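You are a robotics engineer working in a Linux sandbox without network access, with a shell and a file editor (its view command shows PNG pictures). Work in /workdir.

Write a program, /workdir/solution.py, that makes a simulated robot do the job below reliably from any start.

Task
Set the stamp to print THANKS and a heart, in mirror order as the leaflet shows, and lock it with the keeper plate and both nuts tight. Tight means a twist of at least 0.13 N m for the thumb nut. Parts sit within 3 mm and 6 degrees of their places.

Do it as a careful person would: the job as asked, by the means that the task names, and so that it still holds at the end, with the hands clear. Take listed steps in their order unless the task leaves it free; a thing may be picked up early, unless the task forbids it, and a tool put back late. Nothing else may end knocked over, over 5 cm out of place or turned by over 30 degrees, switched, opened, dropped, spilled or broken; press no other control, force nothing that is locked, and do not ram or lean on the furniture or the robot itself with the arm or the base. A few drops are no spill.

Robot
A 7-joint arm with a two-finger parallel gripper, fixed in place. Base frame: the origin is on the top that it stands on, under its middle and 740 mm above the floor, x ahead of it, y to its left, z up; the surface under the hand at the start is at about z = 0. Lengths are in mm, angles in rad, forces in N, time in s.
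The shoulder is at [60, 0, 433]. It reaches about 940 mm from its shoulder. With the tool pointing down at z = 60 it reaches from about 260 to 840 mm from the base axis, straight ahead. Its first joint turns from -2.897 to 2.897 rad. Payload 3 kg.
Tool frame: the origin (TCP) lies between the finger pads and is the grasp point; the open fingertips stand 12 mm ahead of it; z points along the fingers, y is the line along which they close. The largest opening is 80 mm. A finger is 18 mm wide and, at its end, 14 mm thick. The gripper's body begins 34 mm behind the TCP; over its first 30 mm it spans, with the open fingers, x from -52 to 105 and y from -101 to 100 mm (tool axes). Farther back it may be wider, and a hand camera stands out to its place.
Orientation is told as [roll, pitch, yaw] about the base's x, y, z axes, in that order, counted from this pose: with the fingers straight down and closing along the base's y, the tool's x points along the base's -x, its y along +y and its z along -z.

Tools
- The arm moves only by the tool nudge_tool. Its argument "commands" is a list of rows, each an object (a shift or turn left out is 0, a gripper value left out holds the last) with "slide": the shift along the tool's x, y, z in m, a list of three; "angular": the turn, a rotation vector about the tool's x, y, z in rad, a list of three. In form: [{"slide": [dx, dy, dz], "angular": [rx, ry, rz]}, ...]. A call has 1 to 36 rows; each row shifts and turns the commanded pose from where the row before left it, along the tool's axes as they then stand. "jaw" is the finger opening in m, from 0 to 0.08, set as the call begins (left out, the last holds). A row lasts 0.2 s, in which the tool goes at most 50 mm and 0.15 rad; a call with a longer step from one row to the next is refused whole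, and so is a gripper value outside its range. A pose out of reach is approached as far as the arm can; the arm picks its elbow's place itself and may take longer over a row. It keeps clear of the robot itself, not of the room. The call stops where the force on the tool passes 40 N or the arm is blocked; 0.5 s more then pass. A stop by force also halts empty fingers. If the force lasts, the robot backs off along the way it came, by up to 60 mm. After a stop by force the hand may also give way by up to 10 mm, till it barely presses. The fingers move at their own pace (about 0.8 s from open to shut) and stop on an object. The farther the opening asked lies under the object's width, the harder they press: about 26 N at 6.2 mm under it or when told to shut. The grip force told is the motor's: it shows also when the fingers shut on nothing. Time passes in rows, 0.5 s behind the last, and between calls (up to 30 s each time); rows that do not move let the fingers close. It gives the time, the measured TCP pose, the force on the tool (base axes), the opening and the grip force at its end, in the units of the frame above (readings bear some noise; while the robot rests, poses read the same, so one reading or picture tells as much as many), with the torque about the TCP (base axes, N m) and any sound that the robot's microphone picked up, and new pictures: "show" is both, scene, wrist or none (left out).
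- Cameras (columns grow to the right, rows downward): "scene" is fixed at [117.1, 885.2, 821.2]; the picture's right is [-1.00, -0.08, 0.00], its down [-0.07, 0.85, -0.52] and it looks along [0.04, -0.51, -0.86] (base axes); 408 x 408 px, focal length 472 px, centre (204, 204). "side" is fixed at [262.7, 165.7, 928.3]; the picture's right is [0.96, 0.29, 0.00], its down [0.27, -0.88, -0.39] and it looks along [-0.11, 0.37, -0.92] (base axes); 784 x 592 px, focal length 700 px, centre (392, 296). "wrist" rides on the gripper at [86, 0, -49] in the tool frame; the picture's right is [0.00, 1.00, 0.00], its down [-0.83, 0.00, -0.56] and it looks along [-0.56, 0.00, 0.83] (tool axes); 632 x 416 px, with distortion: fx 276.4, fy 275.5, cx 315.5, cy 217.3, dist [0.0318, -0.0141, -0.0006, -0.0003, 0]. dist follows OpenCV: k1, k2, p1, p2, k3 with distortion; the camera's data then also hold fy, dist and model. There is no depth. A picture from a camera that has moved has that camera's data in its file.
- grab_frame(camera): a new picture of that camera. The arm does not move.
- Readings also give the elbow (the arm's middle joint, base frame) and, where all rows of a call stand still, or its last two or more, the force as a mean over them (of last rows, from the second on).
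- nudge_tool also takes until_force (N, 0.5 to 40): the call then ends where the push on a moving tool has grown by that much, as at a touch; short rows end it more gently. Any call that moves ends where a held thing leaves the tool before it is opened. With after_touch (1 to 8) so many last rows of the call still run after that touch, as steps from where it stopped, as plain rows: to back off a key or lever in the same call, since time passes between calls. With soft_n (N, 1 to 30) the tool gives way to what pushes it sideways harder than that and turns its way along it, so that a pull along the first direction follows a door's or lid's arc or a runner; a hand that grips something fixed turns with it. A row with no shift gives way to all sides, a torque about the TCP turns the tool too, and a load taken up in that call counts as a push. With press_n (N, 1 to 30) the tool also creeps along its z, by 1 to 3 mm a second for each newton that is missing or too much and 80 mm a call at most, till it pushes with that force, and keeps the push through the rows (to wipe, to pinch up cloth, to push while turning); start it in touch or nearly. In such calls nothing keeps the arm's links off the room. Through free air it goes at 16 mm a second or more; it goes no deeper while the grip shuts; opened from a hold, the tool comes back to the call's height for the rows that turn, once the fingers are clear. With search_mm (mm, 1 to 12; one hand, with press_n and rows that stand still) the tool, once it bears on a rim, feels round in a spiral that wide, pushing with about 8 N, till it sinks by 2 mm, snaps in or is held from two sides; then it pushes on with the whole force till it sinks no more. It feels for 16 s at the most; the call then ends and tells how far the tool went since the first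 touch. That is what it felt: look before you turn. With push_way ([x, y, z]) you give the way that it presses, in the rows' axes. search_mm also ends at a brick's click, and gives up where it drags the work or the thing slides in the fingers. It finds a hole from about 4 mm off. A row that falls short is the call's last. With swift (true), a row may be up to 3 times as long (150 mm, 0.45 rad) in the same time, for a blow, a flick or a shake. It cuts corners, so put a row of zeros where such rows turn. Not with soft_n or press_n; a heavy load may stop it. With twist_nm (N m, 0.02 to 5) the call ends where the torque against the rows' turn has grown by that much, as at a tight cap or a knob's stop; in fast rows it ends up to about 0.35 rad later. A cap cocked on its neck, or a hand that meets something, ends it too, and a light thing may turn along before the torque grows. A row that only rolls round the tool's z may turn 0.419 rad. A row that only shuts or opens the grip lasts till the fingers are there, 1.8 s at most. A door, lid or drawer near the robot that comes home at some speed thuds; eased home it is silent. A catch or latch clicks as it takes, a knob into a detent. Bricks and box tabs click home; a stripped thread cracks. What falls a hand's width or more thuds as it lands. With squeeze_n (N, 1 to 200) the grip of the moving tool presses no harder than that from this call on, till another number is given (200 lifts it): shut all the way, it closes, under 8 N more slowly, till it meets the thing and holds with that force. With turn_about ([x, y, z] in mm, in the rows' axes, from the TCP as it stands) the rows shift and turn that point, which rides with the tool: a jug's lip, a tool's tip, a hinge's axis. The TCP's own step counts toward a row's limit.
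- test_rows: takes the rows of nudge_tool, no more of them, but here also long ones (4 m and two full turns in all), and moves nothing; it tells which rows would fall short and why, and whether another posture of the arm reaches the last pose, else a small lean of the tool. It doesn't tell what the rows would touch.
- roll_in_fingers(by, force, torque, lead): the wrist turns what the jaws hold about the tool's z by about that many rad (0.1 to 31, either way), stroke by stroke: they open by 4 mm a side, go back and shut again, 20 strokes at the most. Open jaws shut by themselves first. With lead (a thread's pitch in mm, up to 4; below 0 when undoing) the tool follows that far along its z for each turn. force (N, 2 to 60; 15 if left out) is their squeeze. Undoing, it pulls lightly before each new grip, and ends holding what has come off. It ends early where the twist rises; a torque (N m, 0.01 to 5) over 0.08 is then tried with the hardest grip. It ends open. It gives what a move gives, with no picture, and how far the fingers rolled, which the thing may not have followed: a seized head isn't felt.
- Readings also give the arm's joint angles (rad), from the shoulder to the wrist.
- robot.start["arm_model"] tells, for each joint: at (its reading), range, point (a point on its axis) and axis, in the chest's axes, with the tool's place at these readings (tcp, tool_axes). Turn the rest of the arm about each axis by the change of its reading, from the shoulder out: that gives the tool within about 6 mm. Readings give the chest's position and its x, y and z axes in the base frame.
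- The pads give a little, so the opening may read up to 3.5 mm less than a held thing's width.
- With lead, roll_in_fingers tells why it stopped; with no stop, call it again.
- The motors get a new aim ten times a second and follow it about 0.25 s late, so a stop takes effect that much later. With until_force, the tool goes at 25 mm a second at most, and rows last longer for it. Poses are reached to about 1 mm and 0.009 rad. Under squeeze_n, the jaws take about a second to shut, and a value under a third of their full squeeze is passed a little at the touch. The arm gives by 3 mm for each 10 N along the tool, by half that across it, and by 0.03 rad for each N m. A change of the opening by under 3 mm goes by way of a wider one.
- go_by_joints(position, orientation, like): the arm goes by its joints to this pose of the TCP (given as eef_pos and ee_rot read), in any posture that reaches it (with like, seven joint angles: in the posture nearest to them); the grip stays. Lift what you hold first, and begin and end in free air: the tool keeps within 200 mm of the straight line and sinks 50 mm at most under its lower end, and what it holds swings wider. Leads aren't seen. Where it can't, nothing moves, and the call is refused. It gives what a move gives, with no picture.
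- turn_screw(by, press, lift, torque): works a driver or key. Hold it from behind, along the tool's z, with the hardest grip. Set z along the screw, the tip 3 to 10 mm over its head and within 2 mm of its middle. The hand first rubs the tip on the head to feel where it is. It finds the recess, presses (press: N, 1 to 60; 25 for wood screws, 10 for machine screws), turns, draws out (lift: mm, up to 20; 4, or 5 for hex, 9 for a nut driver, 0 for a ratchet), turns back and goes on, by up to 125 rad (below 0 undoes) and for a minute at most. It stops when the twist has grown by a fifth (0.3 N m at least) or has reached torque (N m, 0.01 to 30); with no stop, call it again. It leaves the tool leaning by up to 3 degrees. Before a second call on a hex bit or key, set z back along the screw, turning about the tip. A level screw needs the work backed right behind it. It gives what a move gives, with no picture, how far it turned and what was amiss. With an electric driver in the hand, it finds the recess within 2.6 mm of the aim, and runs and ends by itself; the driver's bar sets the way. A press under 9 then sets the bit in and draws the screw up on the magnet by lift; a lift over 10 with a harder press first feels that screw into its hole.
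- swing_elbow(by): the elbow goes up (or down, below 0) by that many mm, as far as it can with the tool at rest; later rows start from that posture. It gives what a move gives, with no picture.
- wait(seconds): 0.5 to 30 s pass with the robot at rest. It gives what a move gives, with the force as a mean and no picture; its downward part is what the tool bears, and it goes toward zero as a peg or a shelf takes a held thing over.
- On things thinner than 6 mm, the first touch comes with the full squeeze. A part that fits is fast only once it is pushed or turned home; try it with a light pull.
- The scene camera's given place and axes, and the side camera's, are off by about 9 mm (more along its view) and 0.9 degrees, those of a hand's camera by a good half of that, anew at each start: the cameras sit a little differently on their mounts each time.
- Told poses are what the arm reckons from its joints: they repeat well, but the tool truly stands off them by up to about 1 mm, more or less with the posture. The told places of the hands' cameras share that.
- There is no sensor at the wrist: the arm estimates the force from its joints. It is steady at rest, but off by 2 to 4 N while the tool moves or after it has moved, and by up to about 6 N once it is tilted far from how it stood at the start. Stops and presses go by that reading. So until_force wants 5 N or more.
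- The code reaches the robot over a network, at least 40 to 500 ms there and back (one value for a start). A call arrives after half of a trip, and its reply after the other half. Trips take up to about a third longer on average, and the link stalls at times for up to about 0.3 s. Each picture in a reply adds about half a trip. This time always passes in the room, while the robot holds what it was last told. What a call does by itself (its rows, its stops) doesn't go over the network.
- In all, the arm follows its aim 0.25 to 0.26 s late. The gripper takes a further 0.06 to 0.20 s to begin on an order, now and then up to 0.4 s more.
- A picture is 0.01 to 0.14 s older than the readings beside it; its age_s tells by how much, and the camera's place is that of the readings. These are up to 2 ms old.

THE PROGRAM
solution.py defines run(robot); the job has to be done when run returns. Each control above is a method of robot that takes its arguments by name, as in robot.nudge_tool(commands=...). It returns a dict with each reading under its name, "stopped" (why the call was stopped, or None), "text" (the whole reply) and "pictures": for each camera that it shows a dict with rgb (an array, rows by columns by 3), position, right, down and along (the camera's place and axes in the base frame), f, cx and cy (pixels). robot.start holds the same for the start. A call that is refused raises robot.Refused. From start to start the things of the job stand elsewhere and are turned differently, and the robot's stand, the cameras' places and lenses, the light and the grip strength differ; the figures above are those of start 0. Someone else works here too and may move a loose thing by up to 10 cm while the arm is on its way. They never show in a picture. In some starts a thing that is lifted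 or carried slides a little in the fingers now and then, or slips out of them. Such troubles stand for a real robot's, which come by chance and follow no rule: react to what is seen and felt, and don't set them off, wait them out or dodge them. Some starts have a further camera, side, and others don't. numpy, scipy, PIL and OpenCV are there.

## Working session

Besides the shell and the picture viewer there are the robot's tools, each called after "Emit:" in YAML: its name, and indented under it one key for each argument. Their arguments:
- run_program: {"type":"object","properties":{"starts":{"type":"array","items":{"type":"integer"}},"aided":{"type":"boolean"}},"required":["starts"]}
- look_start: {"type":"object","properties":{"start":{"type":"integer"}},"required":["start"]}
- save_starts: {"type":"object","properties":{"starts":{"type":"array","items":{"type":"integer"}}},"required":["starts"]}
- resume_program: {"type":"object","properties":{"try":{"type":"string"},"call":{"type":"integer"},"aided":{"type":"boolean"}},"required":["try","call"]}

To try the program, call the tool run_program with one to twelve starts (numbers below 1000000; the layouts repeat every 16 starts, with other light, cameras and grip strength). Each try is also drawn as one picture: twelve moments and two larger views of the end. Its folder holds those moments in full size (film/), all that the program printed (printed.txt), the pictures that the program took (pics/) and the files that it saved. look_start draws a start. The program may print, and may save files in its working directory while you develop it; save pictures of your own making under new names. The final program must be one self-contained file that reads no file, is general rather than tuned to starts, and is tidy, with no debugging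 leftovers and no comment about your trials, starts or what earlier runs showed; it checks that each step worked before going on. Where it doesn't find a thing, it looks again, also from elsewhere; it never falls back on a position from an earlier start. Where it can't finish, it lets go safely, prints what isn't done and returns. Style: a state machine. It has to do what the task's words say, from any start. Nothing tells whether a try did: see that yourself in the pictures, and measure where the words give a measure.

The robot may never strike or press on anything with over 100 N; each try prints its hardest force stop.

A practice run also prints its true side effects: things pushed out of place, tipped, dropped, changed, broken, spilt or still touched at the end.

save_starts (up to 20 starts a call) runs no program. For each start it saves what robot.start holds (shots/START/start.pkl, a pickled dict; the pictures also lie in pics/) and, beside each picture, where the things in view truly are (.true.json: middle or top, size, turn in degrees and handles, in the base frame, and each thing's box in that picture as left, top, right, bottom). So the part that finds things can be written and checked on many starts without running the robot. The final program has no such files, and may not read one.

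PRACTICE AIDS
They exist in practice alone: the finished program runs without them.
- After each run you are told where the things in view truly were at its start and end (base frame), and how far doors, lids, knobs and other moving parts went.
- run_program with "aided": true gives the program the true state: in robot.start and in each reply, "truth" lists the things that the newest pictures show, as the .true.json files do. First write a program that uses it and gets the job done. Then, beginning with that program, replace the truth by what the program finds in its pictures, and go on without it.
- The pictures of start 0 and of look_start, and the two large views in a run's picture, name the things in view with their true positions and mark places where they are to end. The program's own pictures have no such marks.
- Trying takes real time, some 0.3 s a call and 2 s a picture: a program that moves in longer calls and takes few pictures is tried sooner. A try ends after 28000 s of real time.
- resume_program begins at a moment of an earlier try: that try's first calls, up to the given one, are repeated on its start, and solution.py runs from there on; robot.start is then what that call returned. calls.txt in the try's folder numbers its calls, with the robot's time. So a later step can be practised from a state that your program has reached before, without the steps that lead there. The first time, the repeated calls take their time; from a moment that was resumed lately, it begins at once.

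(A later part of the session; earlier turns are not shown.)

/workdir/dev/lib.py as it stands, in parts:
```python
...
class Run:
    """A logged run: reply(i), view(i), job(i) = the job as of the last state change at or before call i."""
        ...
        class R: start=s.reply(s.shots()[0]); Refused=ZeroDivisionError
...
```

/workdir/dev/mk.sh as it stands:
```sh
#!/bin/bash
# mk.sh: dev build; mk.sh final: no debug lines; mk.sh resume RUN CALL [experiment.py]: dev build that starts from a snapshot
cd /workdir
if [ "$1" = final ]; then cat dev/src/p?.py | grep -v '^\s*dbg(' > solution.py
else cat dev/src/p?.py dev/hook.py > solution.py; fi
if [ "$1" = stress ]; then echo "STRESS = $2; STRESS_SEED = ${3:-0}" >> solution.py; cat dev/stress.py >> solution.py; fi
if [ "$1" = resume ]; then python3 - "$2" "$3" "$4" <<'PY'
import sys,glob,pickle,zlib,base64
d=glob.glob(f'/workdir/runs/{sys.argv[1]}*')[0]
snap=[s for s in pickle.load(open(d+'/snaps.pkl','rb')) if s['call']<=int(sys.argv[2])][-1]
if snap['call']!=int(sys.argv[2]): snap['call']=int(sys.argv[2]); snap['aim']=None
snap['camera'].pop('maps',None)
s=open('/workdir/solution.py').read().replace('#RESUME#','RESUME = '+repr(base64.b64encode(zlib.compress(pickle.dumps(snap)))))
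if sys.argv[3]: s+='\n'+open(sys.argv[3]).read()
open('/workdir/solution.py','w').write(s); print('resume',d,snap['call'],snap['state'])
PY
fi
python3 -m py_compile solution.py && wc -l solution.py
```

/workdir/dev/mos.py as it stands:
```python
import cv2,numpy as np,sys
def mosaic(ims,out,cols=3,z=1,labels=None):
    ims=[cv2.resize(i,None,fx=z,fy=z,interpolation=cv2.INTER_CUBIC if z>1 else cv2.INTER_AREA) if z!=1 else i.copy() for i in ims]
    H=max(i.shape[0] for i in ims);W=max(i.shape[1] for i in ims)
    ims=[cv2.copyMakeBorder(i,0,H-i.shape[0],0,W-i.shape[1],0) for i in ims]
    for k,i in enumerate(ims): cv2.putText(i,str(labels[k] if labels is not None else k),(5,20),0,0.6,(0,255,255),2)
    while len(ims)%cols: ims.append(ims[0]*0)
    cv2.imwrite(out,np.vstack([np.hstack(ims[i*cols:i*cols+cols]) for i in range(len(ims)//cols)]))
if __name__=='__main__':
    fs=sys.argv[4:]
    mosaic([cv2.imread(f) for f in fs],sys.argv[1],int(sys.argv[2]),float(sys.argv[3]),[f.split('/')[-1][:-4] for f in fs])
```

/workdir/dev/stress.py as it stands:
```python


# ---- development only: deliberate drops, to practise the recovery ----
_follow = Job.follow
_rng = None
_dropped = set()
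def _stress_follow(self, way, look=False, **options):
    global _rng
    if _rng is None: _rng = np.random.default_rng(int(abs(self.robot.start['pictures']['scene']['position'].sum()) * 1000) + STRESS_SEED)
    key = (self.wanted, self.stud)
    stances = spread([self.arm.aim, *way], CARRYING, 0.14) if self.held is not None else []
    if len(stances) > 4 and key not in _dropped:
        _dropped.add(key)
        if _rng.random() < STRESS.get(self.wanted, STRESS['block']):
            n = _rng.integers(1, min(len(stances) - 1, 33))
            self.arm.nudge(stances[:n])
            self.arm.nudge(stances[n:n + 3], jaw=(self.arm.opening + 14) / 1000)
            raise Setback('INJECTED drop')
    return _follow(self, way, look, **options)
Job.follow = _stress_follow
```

```bash
cd /workdir && dev/mk.sh stress "{'block':0.5,'plate':0.7,'nut':0.6}" 0
```

```text
2242 solution.py
```

Emit:
run_program:
  starts: [8,9,10,12,14,15]

```text
start 8: the program ran to its end; ended at 796 s after 506 calls; force stops 0; side effects: none; picture: runs/024_start8/film.png
truly, at the start (base frame, mm): stamp frame middle [612.0, 248.0, 14.0], turned -6.0 degrees; letter t block middle [430.0, 338.0, 13.0], turned 90.0 degrees; letter h block middle [698.0, 30.0, 13.0], turned 109.0 degrees; letter a block middle [299.0, 401.0, 13.0], turned -107.0 degrees; letter n block middle [732.0, 95.0, 13.0], turned 44.0 degrees; letter k block middle [641.0, 336.0, 13.0], turned -108.0 degrees; letter s block middle [809.0, 295.0, 13.0], turned 6.0 degrees; heart block middle [516.0, 356.0, 13.0], turned 107.0 degrees; keeper plate middle [571.0, 136.0, 15.0], turned 4.0 degrees; thumb nut middle [372.0, 197.0, 6.0], turned -18.0 degrees; thumb nut middle [855.0, 254.0,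 6.0], turned -32.0 degrees; plate rest middle [571.0, 136.0, 6.0], turned 4.0 degrees; tall diamond tile middle [240.0, 169.0, 11.0], turned 2.0 degrees
truly, at the end (base frame, mm): stamp frame middle [613.0, 248.0, 14.0], turned -6.0 degrees; letter t block middle [667.0, 242.0, 21.0], turned -6.0 degrees; letter h block middle [649.0, 244.0, 21.0], turned -6.0 degrees; letter a block middle [631.0, 246.0, 21.0], turned -6.0 degrees; letter n block middle [614.0, 248.0, 21.0], turned -6.0 degrees; letter k block middle [596.0, 250.0, 21.0], turned -6.0 degrees; letter s block middle [577.0, 252.0, 21.0], turned 174.0 degrees; heart block middle [558.0, 254.0, 21.0], turned -6.0 degrees; keeper plate middle [591.0, 168.0, 10.0], turned -2.0 degrees; thumb nut middle [372.0, 197.0, 6.0], turned -18.0 degrees; thumb nut middle [855.0, 254.0, 6.0], turned -32.0 degrees; plate rest middle [571.0, 136.0, 6.0], turned 4.0 degrees; leaflet middle [626.0, 493.0, 133.0], turned 2.0 degrees; tall diamond tile middle [240.0, 169.0, 11.0], turned 2.0 degrees; low diamond tile middle [240.0, 249.0, 7.0], turned -7.0 degrees; tall diamond tile middle [240.0, 329.0, 11.0], turned 5.0 degrees
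PUT_ASIDE (A): INJECTED drop
SET_BLOCK (N): INJECTED drop
SET_BLOCK (K): INJECTED drop
PUT_ASIDE (S): INJECTED drop
PUT_ASIDE (heart): INJECTED drop
SET_PLATE (plate): INJECTED drop
APPROACH (plate): no grip has room
APPROACH (plate): no grip has room
APPROACH (plate): no grip has room
APPROACH (plate): no grip has room
APPROACH (plate): no grip has room
APPROACH (plate): no grip has room
APPROACH (plate): no grip has room
APPROACH (plate): no grip has room
APPROACH (plate): no grip has room
APPROACH (plate): no grip has room
APPROACH (plate): no grip has room
APPROACH (plate): no grip has room
APPROACH (plate): no grip has room
APPROACH (plate): no grip has room
APPROACH (plate): no grip has room
APPROACH (plate): no grip has room
APPROACH (plate): no grip has room
APPROACH (plate): no grip has room
APPROACH (plate): no grip has room
Not done: the plate, the first nut, the second nut

start 9: the program ran to its end; ended at 1233 s after 729 calls; force stops 0; side effects: none; picture: runs/024_start9/film.png
truly, at the start (base frame, mm): stamp frame middle [305.0, -310.0, 14.0], turned -88.0 degrees; letter t block middle [352.0, -109.0, 13.0], turned -157.0 degrees; letter h block middle [400.0, -267.0, 13.0], turned 148.0 degrees; letter a block middle [394.0, -165.0, 13.0], turned -130.0 degrees; letter n block middle [224.0, -472.0, 13.0], turned -142.0 degrees; letter k block middle [445.0, 14.0, 13.0], turned 101.0 degrees; letter s block middle [74.0, -325.0, 13.0], turned -26.0 degrees; heart block middle [378.0, -446.0, 13.0], turned -53.0 degrees; keeper plate middle [198.0, -280.0, 15.0], turned -80.0 degrees; thumb nut middle [96.0, -239.0, 6.0], turned -87.0 degrees; thumb nut middle [379.0, -573.0, 6.0], turned -161.0 degrees; plate rest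 middle [198.0, -280.0, 6.0], turned -80.0 degrees
truly, at the end (base frame, mm): stamp frame middle [295.0, -311.0, 14.0], turned -85.0 degrees; letter t block middle [299.0, -366.0, 21.0], turned -86.0 degrees; letter h block middle [298.0, -348.0, 21.0], turned 94.0 degrees; letter a block middle [296.0, -330.0, 21.0], turned -86.0 degrees; letter n block middle [295.0, -312.0, 21.0], turned 94.0 degrees; letter k block middle [293.0, -294.0, 21.0], turned -86.0 degrees; letter s block middle [292.0, -276.0, 21.0], turned 94.0 degrees; heart block middle [291.0, -257.0, 21.0], turned -86.0 degrees; keeper plate middle [295.0, -312.0, 16.0], turned -85.0 degrees; thumb nut middle [287.0, -212.0, 24.0], turned -86.0 degrees; thumb nut middle [303.0, -411.0, 24.0], turned 179.0 degrees; plate rest middle [197.0, -280.0, 6.0], turned -80.0 degrees; leaflet middle [533.0, -332.0, 133.0], turned -90.0 degrees; low diamond tile middle [299.0, 60.0, 7.0], turned -97.0 degrees; tall diamond tile middle [219.0, 60.0, 11.0], turned -88.0 degrees; tall diamond tile middle [379.0, 60.0, 11.0], turned -85.0 degrees
PUT_ASIDE (A): INJECTED drop
SET_BLOCK (N): INJECTED drop
PUT_ASIDE (heart): INJECTED drop
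SET_PLATE (plate): INJECTED drop
SET_NUT (nut): INJECTED drop
PUT_ASIDE (nut): INJECTED drop
RUN_DOWN (nut): out of reach, approached as far as the arm can
RUN_DOWN (nut): out of reach, approached as far as the arm can
RUN_DOWN (nut): out of reach, approached as far as the arm can
RUN_DOWN (nut): out of reach, approached as far as the arm can
RUN_DOWN (nut): out of reach, approached as far as the arm can
RUN_DOWN (nut): out of reach, approached as far as the arm can
RUN_DOWN (nut): out of reach, approached as far as the arm can
RUN_DOWN (nut): out of reach, approached as far as the arm can
RUN_DOWN (nut): out of reach, approached as far as the arm can
RUN_DOWN (nut): out of reach, approached as far as the arm can
RUN_DOWN (nut): out of reach, approached as far as the arm can
RUN_DOWN (nut): out of reach, approached as far as the arm can
RUN_DOWN (nut): out of reach, approached as far as the arm can
RUN_DOWN (nut): out of reach, approached as far as the arm can
RUN_DOWN (nut): out of reach, approached as far as the arm can
RUN_DOWN (nut): out of reach, approached as far as the arm can
RUN_DOWN (nut): out of reach, approached as far as the arm can
RUN_DOWN (nut): out of reach, approached as far as the arm can
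RUN_DOWN (nut): out of reach, approached as far as the arm can
RUN_DOWN (nut): out of reach, approached as far as the arm can
RUN_DOWN (nut): out of reach, approached as far as the arm can
RUN_DOWN (nut): out of reach, approached as far as the arm can
Not done: the second nut

start 10: the program ran to its end; ended at 975 s after 640 calls; force stops 3, the hardest at 40 N; side effects: none; picture: runs/024_start10/film.png
truly, at the start (base frame, mm): stamp frame middle [507.0, 265.0, 14.0], turned -5.0 degrees; letter t block middle [294.0, 367.0, 13.0], turned 177.0 degrees; letter h block middle [734.0, 171.0, 13.0], turned 153.0 degrees; letter a block middle [317.0, 212.0, 13.0], turned 15.0 degrees; letter n block middle [709.0, 103.0, 13.0], turned 29.0 degrees; letter k block middle [478.0, 378.0, 13.0], turned 110.0 degrees; letter s block middle [618.0, 378.0, 13.0], turned -137.0 degrees; heart block middle [426.0, 353.0, 13.0], turned 125.0 degrees; keeper plate middle [465.0, 108.0, 15.0], turned -22.0 degrees; thumb nut middle [309.0, 87.0, 6.0], turned -8.0 degrees; thumb nut middle [621.0, 161.0, 6.0], turned 171.0 degrees; leaflet middle [469.0, 526.0, 133.0], turned -1.0 degrees; tall diamond tile middle [140.0, 329.0, 11.0], turned 5.0 degrees; low diamond tile middle [140.0, 249.0, 7.0], turned -7.0 degrees; plate rest middle [465.0, 108.0, 6.0], turned -22.0 degrees
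truly, at the end (base frame, mm): stamp frame middle [507.0, 264.0, 14.0], turned -5.0 degrees; letter t block middle [561.0, 259.0, 21.0], turned -5.0 degrees; letter h block middle [543.0, 261.0, 21.0], turned -5.0 degrees; letter a block middle [525.0, 263.0, 21.0], turned -5.0 degrees; letter n block middle [507.0, 264.0, 21.0], turned -5.0 degrees; letter k block middle [489.0, 266.0, 21.0], turned -5.0 degrees; letter s block middle [471.0, 268.0, 21.0], turned 175.0 degrees; heart block middle [452.0, 269.0, 21.0], turned -5.0 degrees; keeper plate middle [506.0, 265.0, 16.0], turned -5.0 degrees; thumb nut middle [606.0, 255.0, 24.0], turned -6.0 degrees; thumb nut middle [407.0, 273.0, 24.0], turned 170.0 degrees; plate rest middle [460.0, 95.0, 6.0], turned -19.0 degrees; leaflet middle [469.0, 526.0, 133.0], turned -1.0 degrees; low diamond tile middle [140.0, 249.0, 7.0], turned -7.0 degrees; tall diamond tile middle [140.0, 329.0, 11.0], turned 5.0 degrees
PUT_ASIDE (T): INJECTED drop
SET_BLOCK (A): INJECTED drop
PUT_ASIDE (K): INJECTED drop
PUT_ASIDE (S): INJECTED drop
SET_PLATE (plate): INJECTED drop
GRIP (plate): the fingers shut to 21.8 mm
GRIP (plate): the fingers shut to 46.5 mm
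SET_NUT (nut): INJECTED drop
Twist on the first nut: about 0.17 N m
Twist on the second nut: about 0.18 N m
The stamp is set and locked.

start 12: the program ran to its end; ended at 788 s after 517 calls; force stops 0; side effects: none; picture: runs/024_start12/film.png
truly, at the start (base frame, mm): stamp frame middle [217.0, 573.0, 14.0], turned 50.0 degrees; letter t block middle [111.0, 610.0, 13.0], turned -15.0 degrees; letter h block middle [558.0, 578.0, 13.0], turned 103.0 degrees; letter a block middle [39.0, 502.0, 13.0], turned 99.0 degrees; letter n block middle [435.0, 659.0, 13.0], turned -17.0 degrees; letter k block middle [66.0, 403.0, 13.0], turned 37.0 degrees; letter s block middle [370.0, 489.0, 13.0], turned -82.0 degrees; heart block middle [304.0, 725.0, 13.0], turned 76.0 degrees; keeper plate middle [309.0, 531.0, 15.0], turned 47.0 degrees; thumb nut middle [199.0, 379.0, 6.0], turned 39.0 degrees; thumb nut middle [487.0, 471.0, 6.0], turned -20.0 degrees; plate rest middle [309.0, 531.0, 6.0], turned 47.0 degrees; tall diamond tile middle [50.0, 289.0, 11.0], turned 47.0 degrees; low diamond tile middle [-6.0, 346.0, 7.0], turned 38.0 degrees; tall diamond tile middle [-21.0, 218.0, 11.0], turned 53.0 degrees
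truly, at the end (base frame, mm): stamp frame middle [217.0, 573.0, 14.0], turned 50.0 degrees; letter t block middle [252.0, 615.0, 21.0], turned 50.0 degrees; letter h block middle [240.0, 601.0, 21.0], turned 50.0 degrees; letter a block middle [229.0, 587.0, 21.0], turned 50.0 degrees; letter n block middle [217.0, 574.0, 21.0], turned 50.0 degrees; letter k block middle [206.0, 560.0, 21.0], turned 50.0 degrees; letter s block middle [194.0, 546.0, 21.0], turned 50.0 degrees; heart block middle [182.0, 532.0, 21.0], turned 50.0 degrees; keeper plate middle [217.0, 573.0, 16.0], turned 50.0 degrees; thumb nut middle [152.0, 496.0, 24.0], turned -3.0 degrees; thumb nut middle [281.0, 649.0, 24.0], turned 166.0 degrees; plate rest middle [315.0, 525.0, 6.0], turned 42.0 degrees; leaflet middle [48.0, 776.0, 133.0], turned 45.0 degrees; low diamond tile middle [-6.0, 346.0, 7.0], turned 38.0 degrees; tall diamond tile middle [-63.0, 402.0, 11.0], turned 50.0 degrees; tall diamond tile middle [50.0, 289.0, 11.0], turned 47.0 degrees
SET_BLOCK (T): INJECTED drop
SET_BLOCK (H): INJECTED drop
SET_BLOCK (A): INJECTED drop
SET_BLOCK (N): INJECTED drop
SET_BLOCK (K): INJECTED drop
SET_NUT (nut): INJECTED drop
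Twist on the first nut: about 0.24 N m
Twist on the second nut: about 0.25 N m
The stamp is set and locked.

start 14: the program ran to its end; ended at 1119 s after 649 calls; force stops 0; side effects: none; picture: runs/024_start14/film.png
truly, at the start (base frame, mm): stamp frame middle [574.0, 249.0, 14.0], turned 5.0 degrees; letter t block middle [402.0, 267.0, 13.0], turned -155.0 degrees; letter h block middle [765.0, 193.0, 13.0], turned 61.0 degrees; letter a block middle [768.0, 135.0, 13.0], turned -125.0 degrees; letter n block middle [720.0, 97.0, 13.0], turned -161.0 degrees; letter k block middle [440.0, 348.0, 13.0], turned -114.0 degrees; letter s block middle [708.0, 155.0, 13.0], turned -167.0 degrees; heart block middle [344.0, 350.0, 13.0], turned 156.0 degrees; keeper plate middle [560.0, 116.0, 15.0], turned 2.0 degrees; thumb nut middle [357.0, 242.0, 6.0], turned -169.0 degrees; thumb nut middle [659.0, 325.0, 6.0], turned -122.0 degrees; plate rest middle [560.0, 116.0, 6.0], turned 2.0 degrees; tall diamond tile middle [240.0, 169.0, 11.0], turned 2.0 degrees; low diamond tile middle [240.0, 249.0, 7.0], turned -7.0 degrees
truly, at the end (base frame, mm): stamp frame middle [573.0, 249.0, 14.0], turned 4.0 degrees; letter t block middle [628.0, 253.0, 21.0], turned 4.0 degrees; letter h block middle [610.0, 252.0, 21.0], turned -176.0 degrees; letter a block middle [592.0, 251.0, 21.0], turned 4.0 degrees; letter n block middle [574.0, 249.0, 21.0], turned -176.0 degrees; letter k block middle [556.0, 248.0, 21.0], turned 4.0 degrees; letter s block middle [538.0, 247.0, 21.0], turned -176.0 degrees; heart block middle [520.0, 246.0, 21.0], turned 4.0 degrees; keeper plate middle [574.0, 250.0, 16.0], turned 4.0 degrees; thumb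 nut middle [474.0, 242.0, 24.0], turned 177.0 degrees; thumb nut middle [673.0, 256.0, 24.0], turned -155.0 degrees; plate rest middle [560.0, 115.0, 6.0], turned 2.0 degrees; leaflet middle [585.0, 495.0, 133.0], turned 1.0 degrees; low diamond tile middle [240.0, 249.0, 7.0], turned -7.0 degrees; tall diamond tile middle [240.0, 329.0, 11.0], turned 5.0 degrees; tall diamond tile middle [240.0, 169.0, 11.0], turned 2.0 degrees
SET_BLOCK (T): INJECTED drop
SET_BLOCK (N): INJECTED drop
SET_BLOCK (S): INJECTED drop
SET_PLATE (plate): INJECTED drop
SET_PLATE (plate): the part does not go down into its place
SET_NUT (nut): INJECTED drop
SET_NUT (nut): INJECTED drop
Not done: the second nut does not seem to be in its place.
Twist on the first nut: about 0.16 N m
Twist on the second nut: about 0.19 N m

start 15: the program ran to its end; ended at 1277 s after 791 calls; force stops 0; side effects: none; picture: runs/024_start15/film.png
truly, at the start (base frame, mm): stamp frame middle [415.0, -314.0, 14.0], turned 111.0 degrees; letter t block middle [278.0, 91.0, 13.0], turned 127.0 degrees; letter h block middle [266.0, -97.0, 13.0], turned 71.0 degrees; letter a block middle [412.0, 86.0, 13.0], turned -84.0 degrees; letter n block middle [383.0, 47.0, 13.0], turned 48.0 degrees; letter k block middle [447.0, 47.0, 13.0], turned -125.0 degrees; letter s block middle [612.0, -44.0, 13.0], turned -76.0 degrees; heart block middle [507.0, 85.0, 13.0], turned 46.0 degrees; keeper plate middle [324.0, -37.0, 15.0], turned -44.0 degrees; thumb nut middle [477.0, -84.0, 6.0], turned -114.0 degrees; thumb nut middle [439.0, -45.0, 6.0], turned -65.0 degrees; leaflet middle [656.0, 115.0, 133.0], turned -46.0 degrees; plate rest middle [324.0, -37.0, 6.0], turned -44.0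 degrees
truly, at the end (base frame, mm): stamp frame middle [411.0, -315.0, 14.0], turned 111.0 degrees; letter t block middle [431.0, -366.0, 21.0], turned -69.0 degrees; letter h block middle [425.0, -350.0, 21.0], turned -69.0 degrees; letter a block middle [418.0, -333.0, 21.0], turned -69.0 degrees; letter n block middle [412.0, -316.0, 21.0], turned -69.0 degrees; letter k block middle [406.0, -299.0, 21.0], turned -69.0 degrees; letter s block middle [399.0, -282.0, 21.0], turned -69.0 degrees; heart block middle [393.0, -265.0, 21.0], turned -69.0 degrees; keeper plate middle [412.0, -315.0, 16.0], turned -70.0 degrees; thumb nut middle [376.0, -221.0, 24.0], turned -145.0 degrees; thumb nut middle [447.0, -409.0, 24.0], turned -158.0 degrees; plate rest middle [324.0, -36.0, 6.0], turned -44.0 degrees
PUT_ASIDE (T): INJECTED drop
SET_BLOCK (T): the part has slid too far in the fingers
PUT_ASIDE (H): INJECTED drop
SET_BLOCK (A): INJECTED drop
SET_BLOCK (K): INJECTED drop
PUT_ASIDE (heart): INJECTED drop
SET_PLATE (plate): INJECTED drop
SET_NUT (nut): INJECTED drop
Twist on the first nut: about 0.11 N m - it may not be tight
Twist on the second nut: about 0.19 N m
The stamp is set and locked.
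```

```bash
cd /workdir && grep -n "SET_NUT" runs/024_start9/dbg.txt | tail -3; awk '/STATE SET_NUT/{n++} n>=3' runs/024_start9/dbg.txt | cut -c1-170 | head -60
```

```text
270:[257] STATE SET_NUT nut 419.5
284:[270] STATE SET_NUT nut 435.3
353:[424] STATE SET_NUT nut 670.2
[424] STATE SET_NUT nut 670.2
[426]    load [ 0.39  0.17  0.05 -0.02  0.29  0.  ] 0.91 19.9
[426]    refit frame [ 0.71  0.19 -0.   -0.   -0.    0.13] 1.0
[429]    down [  -0.09   -0.65   -0.28    0.01   -0.15 -179.06] [0.0, -0.1, 1.8] True
[430] STATE RUN_DOWN nut 679.5
[432]    refit frame [ 0.31 -0.13 -0.    0.   -0.    0.06] 0.75
[432]    nut [-100.09    0.01   25.21] 0.93
[435] SETBACK out of reach, approached as far as the arm can
[435] STATE RECOVER nut 688.6
[437] STATE CHOOSE nut 691.8
[437] STATE RUN_DOWN nut 691.8
[439]    refit frame [-0.16 -0.16  0.   -0.    0.    0.17] 0.94
[443]    refit frame [ 0.06 -0.08 -0.    0.   -0.   -0.03] 0.9
[443]    nut [-100.04   -0.07   24.61] 0.96
[448] SETBACK out of reach, approached as far as the arm can
[448] STATE RECOVER nut 713.1
[450] STATE CHOOSE nut 716.0
[450] STATE RUN_DOWN nut 716.0
[452]    refit frame [-0.07 -0.55  0.   -0.    0.    0.32] 0.97
[459]    refit frame [-0.04 -0.13  0.01 -0.    0.   -0.1 ] 0.79
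[459]    nut [-100.01   -0.04   24.12] 0.96
[463] SETBACK out of reach, approached as far as the arm can
[463] STATE RECOVER nut 739.7
[465] STATE CHOOSE nut 742.6
[465] STATE RUN_DOWN nut 742.6
[467]    refit frame [ 0.27 -0.02 -0.   -0.    0.    0.25] 0.94
[474]    refit frame [ 0.02 -0.25  0.01 -0.    0.   -0.02] 0.83
[474]    nut [-100.11    0.03   23.38] 0.96
[479] SETBACK out of reach, approached as far as the arm can
[479] STATE RECOVER nut 768.0
[481] STATE CHOOSE nut 770.3
[481] STATE RUN_DOWN nut 770.3
[483]    refit frame [-0.18 -0.44  0.   -0.    0.    0.25] 1.0
[490]    refit frame [ 0.37  0.07 -0.01  0.   -0.    0.05] 0.79
[490]    nut [-100.05   -0.     22.66] 0.95
[493] SETBACK out of reach, approached as far as the arm can
[493] STATE RECOVER nut 793.0
[495] STATE CHOOSE nut 795.8
[495] STATE RUN_DOWN nut 795.8
[497]    refit frame [-0.06 -0.16  0.   -0.    0.    0.02] 0.93
[507]    refit frame [ 0.34  0.   -0.01  0.   -0.    0.11] 0.79
[507]    nut [-100.05    0.     22.1 ] 0.93
[513] SETBACK out of reach, approached as far as the arm can
[513] STATE RECOVER nut 824.9
[515] STATE CHOOSE nut 827.5
[515] STATE RUN_DOWN nut 827.5
[517]    refit frame [-0.31 -0.56  0.   -0.    0.    0.02] 0.97
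[524]    refit frame [ 0.28 -0.03 -0.   -0.   -0.    0.11] 0.81
[524]    nut [-100.12   -0.02   21.43] 0.93
[530] SETBACK out of reach, approached as far as the arm can
[530] STATE RECOVER nut 853.4
[532] STATE CHOOSE nut 856.2
[532] STATE RUN_DOWN nut 856.2
[534]    refit frame [-0.03 -0.11 -0.   -0.    0.    0.09] 0.97
[540]    refit frame [ 0.01 -0.35 -0.   -0.   -0.    0.  ] 0.79
[540]    nut [-100.12   -0.01   20.8 ] 0.93
[545] SETBACK out of reach, approached as far as the arm can
[545] STATE RECOVER nut 879.9
[547] STATE CHOOSE nut 882.7
[547] STATE RUN_DOWN nut 882.7
```

```bash
cd /workdir && grep "twist\|   nut \|STATE RUN_DOWN\|STATE TIGHTEN" runs/024_start15/dbg.txt | cut -c1-420; echo; tail -22 runs/024_start14/dbg.txt | cut -c1-200
```

```text
[433] STATE RUN_DOWN nut 747.3
[435]    nut [100.     0.11  25.03] 0.95
[440] STATE RUN_DOWN nut 759.4
[442]    nut [100.01  -0.07  24.49] 0.98
[447] STATE RUN_DOWN nut 773.0
[449]    nut [100.02  -0.08  23.78] 0.96
[453] STATE RUN_DOWN nut 785.4
[455]    nut [100.01  -0.08  23.15] 0.98
[460] STATE RUN_DOWN nut 799.3
[462]    nut [99.98 -0.1  22.53] 0.96
[466] STATE RUN_DOWN nut 812.1
[469]    nut [100.    -0.08  21.97] 0.96
[474] STATE RUN_DOWN nut 827.1
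[477]    nut [100.01  -0.1   21.28] 0.96
[481] STATE RUN_DOWN nut 841.4
[484]    nut [99.99 -0.11 20.58] 0.96
[490] STATE RUN_DOWN nut 857.5
[492]    nut [100.04  -0.11  20.03] 0.95
[497] STATE RUN_DOWN nut 871.4
[499]    nut [99.99 -0.1  19.26] 0.96
[505] STATE TIGHTEN nut 887.3
[507]    nut [100.01  -0.08  18.98] 0.95
[517]    nut [100.    -0.06  18.94] 0.95
[557]    twist -0.07 [ 0.21  0.11  0.14 -0.02  0.08] [20.3 19.7 19.7 19.7 20.  20.3 20.9 20.9 20.9 20.9 20.6 20.  20.  20.3 20.9 20.9 20.9 20.9 20.3 19.7 20.  20.3 20.9 20.9 20.9 20.9 20.3 19.7 20.  20.6 20.9 20.9 20.9 20.9 20.3 19.7 20. ] 0.1
[557] STATE TIGHTEN nut 945.1
[560]    nut [99.98 -0.08 18.81] 0.96
[570]    nut [100.    -0.07  18.89] 0.96
[612]    twist -0.09 [ 0.21  0.11  0.14 -0.02  0.08  0.01  0.07 -0.02  0.06  0.1 ] [21.2 20.9 20.6 20.3 20.  20.3 20.9 20.9 21.2 20.9 20.6 20.  20.  20.3 20.9 20.9 21.2 20.9 20.6 20.  20.  20.3 20.9 21.2 21.2 20.9 20.6 20.  20.  20.3 20.9 21.2 21.2 20.9 20.6 20.  20.  20.3] 0.0
[612] STATE TIGHTEN nut 1005.8
[614]    nut [99.99 -0.1  19.  ] 0.96
[623]    nut [99.98 -0.08 18.93] 0.96
[663]    twist -0.09 [ 0.21  0.11  0.14 -0.02  0.08  0.01  0.07 -0.02  0.06  0.1   0.2   0.15  0.11  0.11  0.29] [21.2 20.9 20.9 20.3 20.  20.  20.6 20.9 21.2 20.9 20.9 20.3 20.  20.3 20.6 20.9 21.2 20.9 20.6 20.3 20.  20.3 20.6 20.9 21.2 20.9 20.6 20.3 20.  20.3 20.9 20.9 21.2 20.9 20.6 20.  20.  20.3] 0.0
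[680] STATE RUN_DOWN nut 1091.5
[682]    nut [-100.04   -0.04   25.15] 0.98
[686] STATE RUN_DOWN nut 1102.7
[688]    nut [-100.08   -0.03   24.37] 1.0
[692] STATE RUN_DOWN nut 1115.4
[694]    nut [-100.08   -0.01   24.  ] 1.0
[698] STATE RUN_DOWN nut 1128.2
[701]    nut [-100.02   -0.03   23.3 ] 1.0
[707] STATE RUN_DOWN nut 1144.4
[709]    nut [-100.02   -0.06   22.57] 1.0
[714] STATE RUN_DOWN nut 1158.2
[716]    nut [-100.06    0.     22.04] 0.96
[722] STATE RUN_DOWN nut 1173.5
[724]    nut [-100.03   -0.05   21.3 ] 1.0
[729] STATE RUN_DOWN nut 1187.3
[731]    nut [-100.07   -0.     20.76] 1.0
[736] STATE RUN_DOWN nut 1201.7
[739]    nut [-100.07    0.02   20.17] 1.0
[743] STATE RUN_DOWN nut 1215.9
[745]    nut [-100.05    0.01   19.51] 0.98
[750] STATE TIGHTEN nut 1230.5
[752]    nut [-100.08    0.01   19.27] 0.98
[764]    nut [-100.07    0.03   19.23] 0.97
[788]    twist -0.12 [0.22 0.18 0.15] [20.9 20.3 19.7 19.7 19.7 20.3 20.9 20.9 21.2 20.9 20.6 20.  20.  20.3 20.9 20.9 21.2 20.9 20.6 20.  20.  20.3] 0.1

[624]    refit frame [ 0.16 -0.31  0.   -0.    0.   -0.3 ] 0.69
[628]    refit frame [ 0.23 -0.21 -0.    0.    0.   -0.1 ] 0.8
[632]    refit frame [ 0.08 -0.22 -0.   -0.   -0.    0.02] 0.8
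[636]    refit frame [-0.45 -0.82  0.   -0.    0.   -0.49] 0.44
[640]    refit frame [ 0.29  0.63 -0.    0.   -0.    0.43] 0.75
[644]    twist -0.16 [0.18 0.19 0.12 0.3 ] [20.8 20.8 20.8 20.8 20.  19.6 19.6 20.  20.4 20.8 20.8 20.8 20.4 20.  19.6 20.  20.4 20.8 20.8 20.8 20.4 20.  19.6 20.  20.4 20.8 20.8 20.8 20.4 20.  19.6 2
[645] STATE CHOOSE nut 1114.5
[645] STATE INSPECT nut 1114.5
[647]    refit frame [ 0.1   0.47  0.    0.    0.   -0.02] 0.98
[647]    refit frame [0.01 0.   0.   0.   0.   0.  ] 0.98
[647]    built T [55.26  0.36  8.   -0.    0.   -0.15] 0.39 0.97
[647]    built H [37.27  0.26  8.   -0.   -0.   -0.06] 0.29 0.93
[647]    built A [19.18  0.23  8.   -0.   -0.   -0.19] 0.29 0.93
[647]    built N [ 0.93  0.24  8.   -0.   -0.    0.17] 0.29 0.98
[647]    built K [-17.04   0.27   8.    -0.     0.     0.04] 0.29 0.99
[647]    built S [-35.06   0.3    8.    -0.     0.     0.63] 0.5 0.95
[647]    built heart [-53.64   0.29   8.    -0.     0.    -0.01] 0.66 0.72
[647]    built plate [ 0.58  0.46 13.72  0.   -0.3  -0.09] 1.25 1.0
[647]    built 100.0 [100.53  -0.06  18.71   0.     0.43  -0.  ] 0.71 0.98
[647]    built -100.0 [-99.23  -0.1   19.07  -0.03   0.11  -0.  ] 0.8 0.47
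[649]    refit frame [-0.   -0.32  0.    0.    0.    0.08] 0.97
[649]    built -100.0 [-99.22  -0.18  19.25  -0.05  -0.    -0.  ] 0.85 0.45
```

```bash
cd /workdir && cat dev/calls.py dev/lib.py; python3 dev/calls.py 024_start9 424 448 | cut -c1-260
```

```text
from lib import *
R=Run(sys.argv[1])
for k in range(int(sys.argv[2]),int(sys.argv[3])+1):
    n,kw,r=R.log[k-R.base]
    if isinstance(r,str): print(k,n,'REFUSED',r[:200]); continue
    if n=='test_rows': print(k,n,len(kw['commands']),{a:str(b)[:260] for a,b in r.items() if a not in('text','stopped','pictures','clock') and ('fall' in a or 'post' in a)})
    else: print(k,n,len(kw.get('commands',[])),r['eef_pos'],r['ee_rot'],r['joint angles'],r['elbow'],r['ft_force'],(r['stopped'] or '')[:50],[str(r[a])[:150] for a in r if 'reach' in a])
import sys,pickle,json,time,glob,numpy as np,cv2
sys.path.insert(0,'/workdir/dev')
from mos import mosaic
src=''.join(open(f).read() for f in sorted(glob.glob('/workdir/dev/src/p?.py')))+open('/workdir/dev/hook.py').read()
open('/workdir/dev/main.py','w').write(src)
import main
from main import *
np.set_printoptions(precision=2,suppress=True,linewidth=170)
def truth(s,extra=()):
    T={}
    for c in ['scene','wrist','side']:
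        for t in json.load(open(f'/workdir/shots/{s%16}/pics/000_{c}.true.json'))['things']: T[(t['name'],tuple(t['centre']))]=t
    for r in extra:
        for t in r.get('truth',[]): T[(t['name'],tuple(t['centre']))]=t
    return list(T.values())
SHORT={'stamp frame':'frame','keeper plate':'plate','thumb nut':'nut','heart block':'heart',**{f'letter {c.lower()} block':c for c in 'THANKS'}}
def bgr(view,z=1):
    im=np.clip(view.rgb[...,::-1],0,255).astype(np.uint8)
    return cv2.resize(im,None,fx=z,fy=z,interpolation=cv2.INTER_CUBIC) if z!=1 else im.copy()
def dots(im,uv,z=1,col=(0,0,255),r=1):
    for u in uv:
        if np.abs(u).max()<5000: cv2.circle(im,tuple(((u+.5)*z-.5).round().astype(int).tolist()),r,col,-1)
def overlay(im,view,thing,z=1,solids=(),col=(0,0,255),r=1):
    sh,pose=thing.shape,thing.pose
    eye=apply(inv(pose),view.eye); p,a,f,s=sh.edges.transpose(1,0,2); e=eye-p; e/=norm(e,axis=1)[:,None]
    k=((f*e).sum(1)>.01)&((s*e).sum(1)>.01)&~hidden(p,eye,[solid(np.eye(4),c) for c in sh.opaque],-.3)
    P=apply(pose,p[k]); dots(im,view.project(P[view.sees(P,solids)]),z,col,r)
def decode(r):
    if isinstance(r,str) or not r.get('pictures'): return r
    return {**r,'pictures':{c:{**p,'rgb':cv2.imdecode(p['rgb'],1)} for c,p in r['pictures'].items()}}
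class Run:
    """A logged run: reply(i), view(i), job(i) = the job as of the last state change at or before call i."""
    def __init__(s,tag):
        s.dir=glob.glob(f'/workdir/runs/{tag}*')[0]; s.log=pickle.load(open(s.dir+'/log.pkl','rb'))
        s.snaps=pickle.load(open(s.dir+'/snaps.pkl','rb')); s.base=s.snaps[0]['call'] if s.snaps else 0
    def reply(s,i): return decode(s.log[i-s.base][2])
    def shots(s): return [i+s.base for i,l in enumerate(s.log) if not isinstance(l[2],str) and l[2].get('pictures')]
    def job(s,i):
        snap=[x for x in s.snaps if x['call']<=i][-1]
        class R: start=s.reply(s.shots()[0]); Refused=ZeroDivisionError
        if 'arm_model' not in R.start: R.start={**R.start,**{k:pickle.load(open('/workdir/shots/0/start.pkl','rb'))[k] for k in('arm_model','chest position')}}
        j=Job(R); main._restore(j,snap)
        o=j.room.outline
        if o is not None and o.ndim==3: j.room.outline=np.insert(ConvexHull(o[:,0]).equations,2,0,axis=1)
        if 'eef_pos' in s.reply(i): j.arm.read(s.reply(i))
        return j
    def view(s,i,job=None): return View((job or s.job(i)).camera,s.reply(i))
424 nudge_tool 1 [95.8, -291.4, 15.4] [-0.003, 0.0, 1.553] [-2.234, 0.801, 0.403, 2.534, -2.049, 0.321, -1.429] [-87.0, -240.0, 598.1] [-1.5, 0.8, 1.8]  []
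425 test_rows 5 {}
426 nudge_tool 13 [301.2, -211.1, 62.9] [-0.004, 0.002, 1.604] [-1.885, 0.796, 0.754, 2.627, -1.794, 0.522, -1.08] [31.0, -271.8, 610.8] [-0.3, -0.4, 1.9]  []
427 nudge_tool 2 [301.4, -211.8, 54.8] [0.002, -0.006, 1.602] [-1.869, 0.822, 0.733, 2.608, -1.803, 0.529, -1.08] [33.0, -277.1, 603.1] [-0.3, 0.3, 0.9]  []
428 nudge_tool 2 [301.5, -211.5, 47.3] [0.002, -0.005, 1.604] [-1.855, 0.846, 0.716, 2.592, -1.827, 0.534, -1.066] [34.0, -282.1, 596.1] [-0.7, 0.1, 1.1]  []
429 nudge_tool 6 [301.4, -211.6, 40.0] [0.002, -0.005, 1.604] [-1.843, 0.869, 0.698, 2.576, -1.852, 0.538, -1.052] [34.9, -285.9, 588.9] [0.0, -0.1, 1.8] stopped in row 5: the force on the tool changed by []
430 nudge_tool 1 [301.4, -211.6, 39.9] [0.002, -0.005, 1.604] [-1.843, 0.869, 0.698, 2.574, -1.852, 0.538, -1.052] [34.9, -285.9, 588.9] [0.0, -0.1, 1.4]  []
431 nudge_tool 2 [302.3, -211.1, 39.8] [0.002, -0.005, 1.604] [-1.84, 0.871, 0.7, 2.574, -1.852, 0.539, -1.049] [36.1, -286.0, 587.8] [-0.2, 0.2, 1.4]  []
432 nudge_tool 3 [301.8, -211.3, 39.9] [-0.003, 0.002, 2.089] [-1.778, 0.833, 0.651, 2.571, -1.861, 0.482, -1.499] [52.0, -282.0, 597.0] [-0.7, 0.5, 1.6]  []
433 nudge_tool 2 [301.8, -211.2, 39.9] [-0.004, 0.001, 2.086] [-1.778, 0.833, 0.651, 2.571, -1.861, 0.483, -1.496] [52.0, -282.0, 597.0] [-0.7, 0.3, 1.4]  []
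434 nudge_tool 1 [301.7, -211.2, 40.0] [-0.004, 0.001, 2.086] [-1.778, 0.833, 0.651, 2.571, -1.859, 0.483, -1.497] [52.0, -282.0, 597.0] [-1.1, 0.1, 1.3]  []
435 nudge_tool 16 [300.6, -211.6, 39.5] [0.0, 0.005, -1.934] [-2.609, 1.726, 0.969, 2.67, -2.176, 1.452, 2.079] [-167.9, -212.9, 337.9] [-2.0, 3.7, 2.0]  ['row 15 (row 15: joint 2, 7 at its end (1 is at the shoulder); short by 1.0 mm and 0.192 rad)']
436 nudge_tool 1 [300.5, -211.7, 39.4] [-0.002, 0.005, -1.939] [-2.609, 1.724, 0.969, 2.67, -2.175, 1.452, 2.084] [-167.9, -212.9, 337.9] [-0.2, -0.1, 1.9]  []
437 nudge_tool 3 [300.8, -212.0, 59.5] [-0.002, 0.005, -1.93] [-2.62, 1.712, 1.019, 2.704, -2.126, 1.477, 2.079] [-171.0, -213.9, 346.2] [-0.8, -0.5, 0.6]  []
438 test_rows 7 {}
439 nudge_tool 30 [302.0, -212.1, 69.8] [-0.004, 0.003, 2.089] [-2.117, 0.956, 0.923, 2.655, -1.826, 0.733, -1.649] [-33.0, -279.0, 575.0] [-0.6, 0.4, 1.3]  []
440 nudge_tool 3 [301.3, -211.5, 54.0] [-0.005, 0.003, 2.087] [-2.094, 1.005, 0.881, 2.627, -1.878, 0.745, -1.627] [-32.0, -287.0, 557.9] [-1.4, 0.7, 1.9]  []
441 nudge_tool 6 [301.8, -211.5, 40.7] [-0.005, 0.003, 2.087] [-2.066, 1.037, 0.845, 2.599, -1.915, 0.747, -1.609] [-27.9, -293.0, 547.2] [-0.9, 0.3, 1.3]  []
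442 nudge_tool 2 [301.7, -211.7, 40.8] [-0.005, 0.003, 2.087] [-2.066, 1.037, 0.845, 2.601, -1.915, 0.747, -1.609] [-28.9, -293.1, 547.1] [-0.9, 0.3, 1.2]  []
443 nudge_tool 2 [301.7, -211.7, 40.8] [-0.005, 0.003, 2.087] [-2.066, 1.037, 0.845, 2.601, -1.915, 0.747, -1.609] [-28.9, -293.1, 547.1] [-0.8, 0.3, 1.1]  []
444 nudge_tool 2 [301.7, -211.7, 39.8] [-0.005, 0.003, 2.087] [-2.065, 1.038, 0.843, 2.597, -1.918, 0.747, -1.609] [-28.0, -293.1, 546.2] [-0.6, 0.0, 0.9]  []
445 nudge_tool 2 [301.0, -212.3, 39.7] [-0.005, 0.003, 2.087] [-2.066, 1.037, 0.841, 2.599, -1.918, 0.745, -1.611] [-29.0, -292.9, 545.9] [-0.5, 0.0, 0.8]  []
446 nudge_tool 2 [301.0, -211.4, 39.8] [-0.005, 0.003, 2.087] [-2.065, 1.037, 0.841, 2.599, -1.918, 0.745, -1.607] [-27.9, -293.0, 546.1] [-0.5, -0.2, 1.2]  []
447 nudge_tool 1 [301.2, -211.4, 39.8] [-0.005, 0.003, 2.087] [-2.065, 1.037, 0.841, 2.599, -1.918, 0.745, -1.607] [-27.9, -293.0, 546.1] [-0.3, -0.2, 1.3]  []
448 nudge_tool 16 [299.9, -210.7, 39.2] [0.003, 0.005, -1.932] [-2.615, 1.724, 0.963, 2.674, -2.183, 1.447, 2.077] [-170.2, -212.0, 338.1] [-1.3, 3.9, 0.3]  ['row 15 (row 15: joint 2, 7 at its end (1 is at the shoulder); short by 1.0 mm and 0.192 rad)']
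```

```bash
cd /workdir/dev && cat > t30.py <<'E'
from lib import *
for d in sorted(glob.glob('/workdir/runs/02[34]*')+glob.glob('/workdir/runs/01[6-9]*')):
    try: R=Run(d.split('/')[-1])
    except Exception as e: continue
    q=np.array([l[2]['joint angles'] for l in R.log if not isinstance(l[2],str) and 'joint angles' in l[2]])
    el=np.array([l[2]['elbow'][2] for l in R.log if not isinstance(l[2],str) and 'elbow' in l[2]])
    at=[R.log[s['call']-R.base][2].get('joint angles',[np.nan]*7)[4] for s in R.snaps if s['state']=='CHOOSE' and not isinstance(R.log[s['call']-R.base][2],str)]
    gf=max(l[2].get('grip_force',0) for l in R.log if not isinstance(l[2],str))
    print(d.split('/')[-1],'max|q5| %.1f minq6 %.2f elbow %.0f gf %.0f'%(abs(q[:,4]).max(),q[:,5].min(),el.min(),gf),np.round(at,1)[:14], sum(l[0]=='go_by_joints' for l in R.log))
E
python3 t30.py
```

```text
016_start13 max|q5| 1.3 minq6 -0.02 elbow 611 gf 24 [] 0
017_start13 max|q5| 1.5 minq6 -0.04 elbow 593 gf 24 [] 0
018_start0 max|q5| 1.2 minq6 -0.50 elbow 470 gf 27 [-0.6  0.8  0.9  0.8  0.9  0.9 -0.2  0.8] 0
018_start1 max|q5| 2.4 minq6 -0.07 elbow 655 gf 0 [-2.4 -2.4 -2.3 -2.2 -2.2 -2.  -1.7 -0.7 -0.6 -0.5] 0
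018_start2 max|q5| 1.3 minq6 -0.19 elbow 406 gf 40 [-1.3  0.2  0.  -0.8 -0.  -0.1 -0.1 -0.1 -0.1 -0.1 -0.1 -0.1 -0.1 -0.1] 0
018_start3 max|q5| 1.6 minq6 -0.52 elbow 462 gf 26 [-1.6 -0.2 -0.2 -0.2 -0.2 -0.3 -1.1  0.   0.1 -0.3 -1. ] 0
018_start4 max|q5| 2.4 minq6 -0.38 elbow 533 gf 43 [-2.4 -1.1 -0.2 -1.2 -0.2] 0
018_start5 max|q5| 2.6 minq6 -0.05 elbow 590 gf 33 [-2.6 -0.4 -1.3] 0
018_start6 max|q5| 2.5 minq6 -0.20 elbow 532 gf 41 [-2.5 -0.4 -0.3 -0.3 -0.3 -0.3 -0.3 -0.2 -0.1 -0.5 -0.5 -0.5 -1.1] 0
018_start7 max|q5| 2.1 minq6 -0.02 elbow 467 gf 24 [-2.1 -0.7  0.  -1.1] 0
019_start0 max|q5| 2.4 minq6 -0.54 elbow 415 gf 27 [-0.6  0.8 -0.   0.8 -0.   0.9  0.9  1.1] 0
019_start1 max|q5| 2.4 minq6 -0.41 elbow 564 gf 35 [-2.4 -1.1  0.4  0.6  0.6  0.6  0.6  0.7  0.5 -0.5 -0.1] 0
019_start2 max|q5| 2.0 minq6 -0.27 elbow 361 gf 41 [-1.1  0.3  0.2 -0.7  0.1 -0.8 -0.8 -0.8 -0.7 -0.  -1.  -0.6] 0
019_start4 max|q5| 2.4 minq6 -0.15 elbow 514 gf 43 [-2.4 -1.1 -1.2 -0.6 -0.6 -1.2 -1.2 -0.5 -0.4 -1.3 -1.1 -1.4 -1.1] 0
019_start5 max|q5| 2.6 minq6 -0.38 elbow 532 gf 34 [-2.6 -0.7  0.5  0.5  0.5 -0.7 -1.4 -1.3 -1.1 -0.8  0.7 -0.3] 0
019_start7 max|q5| 2.8 minq6 -0.32 elbow 488 gf 24 [-2.1 -0.7  0.4 -0.7 -0.7  0.5  0.5  0.2  0.1  0.1 -0.6 -0.7 -0.6 -0.5] 0
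023_start10 max|q5| 2.5 minq6 -0.27 elbow 476 gf 39 [-1.9 -0.8  0.1 -0.3 -0.3 -0.3 -0.3 -0.3 -0.3 -0.9 -1.3] 0
023_start11 max|q5| 1.4 minq6 -0.34 elbow 393 gf 33 [-1.4 -0.6  0.2 -0.7  0.3  0.3  0.3  0.3  0.2 -0.2 -0.3] 0
023_start8 max|q5| 2.0 minq6 -0.01 elbow 469 gf 22 [-1.6 -0.4 -0.4 -0.9] 15
023_start9 max|q5| 2.7 minq6 -0.32 elbow 550 gf 40 [-2.2 -1.2 -1.3 -1.3 -0.3 -1.1 -1.1  0.1 -0.  -0.  -0.  -0.  -0.   0. ] 10
024_start10 max|q5| 2.0 minq6 -0.48 elbow 452 gf 39 [-1.9  0.1 -0.8 -0.8  0.1  0.1  0.1  0.1  0.2 -0.  -0.5] 0
024_start12 max|q5| 1.6 minq6 -0.09 elbow 385 gf 32 [-1.6 -0.9 -0.2 -0.2 -0.2 -0.2 -1.  -1.  -0.9 -0.4 -0.7] 0
024_start14 max|q5| 1.3 minq6 -0.18 elbow 453 gf 36 [-0.7  0.6 -0.2 -0.2 -0.2 -0.3 -0.3 -0.4 -0.6  0.3  0.2] 0
024_start15 max|q5| 2.0 minq6 -0.48 elbow 512 gf 32 [-1.   0.   0.9  0.9  0.9 -0.3  0.6  0.4 -0.5  0.4 -0.4] 15
024_start8 max|q5| 1.6 minq6 0.05 elbow 366 gf 23 [-1.6 -0.4 -1.  -1.1 -0.5 -1.1 -0.8 -0. ] 45
024_start9 max|q5| 2.2 minq6 -0.47 elbow 336 gf 40 [-2.2 -1.2 -0.6 -1.4 -0.8 -1.1 -1.1  0.3 -0.9 -0.4 -2.1 -2.1 -2.1 -2.1] 0
```

```bash
cd /workdir/dev && cat > t31.py <<'E'
from lib import *
R=Run(sys.argv[1])
for k in range(int(sys.argv[2]),int(sys.argv[3])+1):
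    r=R.log[k-R.base][2]
    if 'ee_rot' in r: print(k,'%.2f'%r['ee_rot'][2],r['wrist_torque'][2],r['grip_width'],r['grip_force'],r['ft_force'],r['joint angles'][4:],sep=' ')
E
python3 t31.py 024_start15 507 557
```

```text
507 2.00 -0.12 28.7 0.1 [0.5, -0.5, -0.1] [-0.777, 0.4, -2.274]
508 1.99 -0.11 28.7 0.0 [0.6, -0.2, 0.1] [-0.777, 0.396, -2.271]
509 1.99 -0.17 28.7 0.1 [0.8, -0.2, -0.1] [-0.775, 0.398, -2.274]
510 1.89 -0.02 28.7 0.0 [1.5, -0.3, -0.1] [-0.749, 0.391, -2.19]
511 1.79 -0.21 28.7 0.0 [1.0, -0.2, -0.9] [-0.721, 0.382, -2.107]
512 1.69 -0.15 28.7 0.0 [1.1, -0.3, -0.5] [-0.693, 0.374, -2.025]
513 1.59 -0.03 28.7 0.2 [1.3, -0.4, -0.6] [-0.663, 0.367, -1.941]
514 1.50 -0.06 28.7 0.0 [1.8, 0.0, -0.8] [-0.637, 0.36, -1.866]
515 1.39 0.03 28.7 0.0 [1.3, 0.0, -0.2] [-0.606, 0.351, -1.78]
516 1.39 0.05 28.7 0.1 [1.3, -0.3, 0.0] [-0.607, 0.349, -1.78]
517 2.00 0.03 28.7 0.1 [1.3, 0.4, 0.1] [-0.763, 0.403, -2.29]
518 1.99 -0.04 28.7 0.1 [1.4, 0.3, 0.0] [-0.763, 0.401, -2.288]
519 1.99 -0.04 28.7 0.1 [1.5, 0.6, 0.0] [-0.763, 0.401, -2.286]
520 1.99 -0.1 20.3 22.6 [1.0, 1.2, 1.0] [-0.763, 0.401, -2.285]
521 1.90 -0.01 19.7 20.7 [2.5, 0.4, -0.4] [-0.738, 0.393, -2.21]
522 1.80 -0.01 19.7 21.0 [1.0, 0.8, -0.2] [-0.735, 0.391, -2.11]
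523 1.70 -0.02 19.7 22.0 [1.8, 0.8, 0.6] [-0.707, 0.38, -2.025]
524 1.60 0.14 20.0 21.4 [1.9, -0.2, 0.7] [-0.681, 0.372, -1.943]
525 1.50 0.17 20.3 23.4 [2.7, 0.0, 0.1] [-0.651, 0.365, -1.862]
526 1.40 0.06 20.9 24.2 [1.1, 1.0, 0.3] [-0.621, 0.358, -1.778]
527 1.29 -0.08 20.9 25.6 [0.4, -0.5, 0.1] [-0.59, 0.349, -1.698]
528 1.20 -0.02 20.9 25.3 [1.1, 0.7, 0.3] [-0.562, 0.34, -1.621]
529 1.09 -0.03 20.9 24.8 [2.5, -1.9, 0.0] [-0.527, 0.332, -1.536]
530 1.00 -0.1 20.6 23.0 [2.9, -0.5, 0.4] [-0.496, 0.325, -1.463]
531 0.90 -0.33 20.0 21.7 [2.6, -0.3, 0.1] [-0.463, 0.314, -1.384]
532 0.81 0.09 20.0 21.6 [4.0, -3.4, -0.1] [-0.435, 0.309, -1.311]
533 0.70 0.04 20.3 22.9 [3.4, -2.8, -0.5] [-0.394, 0.309, -1.232]
534 0.60 0.03 20.9 24.8 [3.1, -2.3, -0.9] [-0.361, 0.3, -1.155]
535 0.50 -0.04 20.9 25.4 [2.0, -3.3, -0.5] [-0.33, 0.295, -1.075]
536 0.40 -0.02 20.9 25.1 [3.4, -2.7, 0.4] [-0.291, 0.295, -1.002]
537 0.30 0.03 20.9 23.9 [2.1, -3.8, 0.5] [-0.257, 0.291, -0.925]
538 0.19 -0.01 20.3 22.9 [3.4, -2.5, 0.0] [-0.218, 0.286, -0.846]
539 0.09 -0.16 19.7 21.4 [2.1, -3.2, 0.1] [-0.182, 0.283, -0.771]
540 -0.00 0.07 20.0 21.9 [4.2, -2.5, -0.1] [-0.147, 0.278, -0.703]
541 -0.10 -0.01 20.3 22.9 [2.7, -2.3, -0.2] [-0.11, 0.283, -0.637]
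542 -0.20 0.03 20.9 24.8 [2.2, -4.3, -0.2] [-0.068, 0.279, -0.564]
543 -0.30 -0.1 20.9 24.8 [2.0, -3.2, -0.3] [-0.03, 0.274, -0.489]
544 -0.40 0.03 20.9 24.9 [2.0, -3.7, -0.4] [0.007, 0.271, -0.419]
545 -0.51 -0.04 20.9 24.4 [2.8, -3.1, -0.9] [0.047, 0.281, -0.342]
546 -0.60 -0.18 20.3 23.0 [2.3, 0.3, -0.3] [0.082, 0.278, -0.271]
547 -0.71 -0.18 19.7 21.7 [3.0, -1.5, -0.6] [0.122, 0.279, -0.192]
548 -0.79 -0.09 20.0 22.4 [2.2, -0.3, -0.1] [0.155, 0.281, -0.129]
549 -0.90 -0.03 20.6 23.6 [2.5, -1.6, 0.1] [0.194, 0.283, -0.052]
550 -1.00 0.06 20.9 24.3 [3.2, -0.3, 0.3] [0.23, 0.284, 0.021]
551 -1.10 -0.02 20.9 25.1 [2.2, -0.3, 0.1] [0.269, 0.288, 0.098]
552 -1.20 -0.09 20.9 24.9 [1.9, 0.4, 0.2] [0.305, 0.291, 0.176]
553 -1.31 -0.15 20.9 23.8 [1.5, -0.9, -0.5] [0.342, 0.297, 0.253]
554 -1.40 -0.18 20.3 22.7 [1.7, 0.2, 0.1] [0.377, 0.3, 0.326]
555 -1.51 -0.11 19.7 21.2 [1.7, 0.6, 0.3] [0.414, 0.307, 0.407]
556 -1.60 0.01 20.0 21.8 [2.0, 0.4, -0.1] [0.443, 0.312, 0.473]
557 -1.61 -0.18 29.0 0.1 [1.4, 0.6, 0.2] [0.447, 0.312, 0.482]
```

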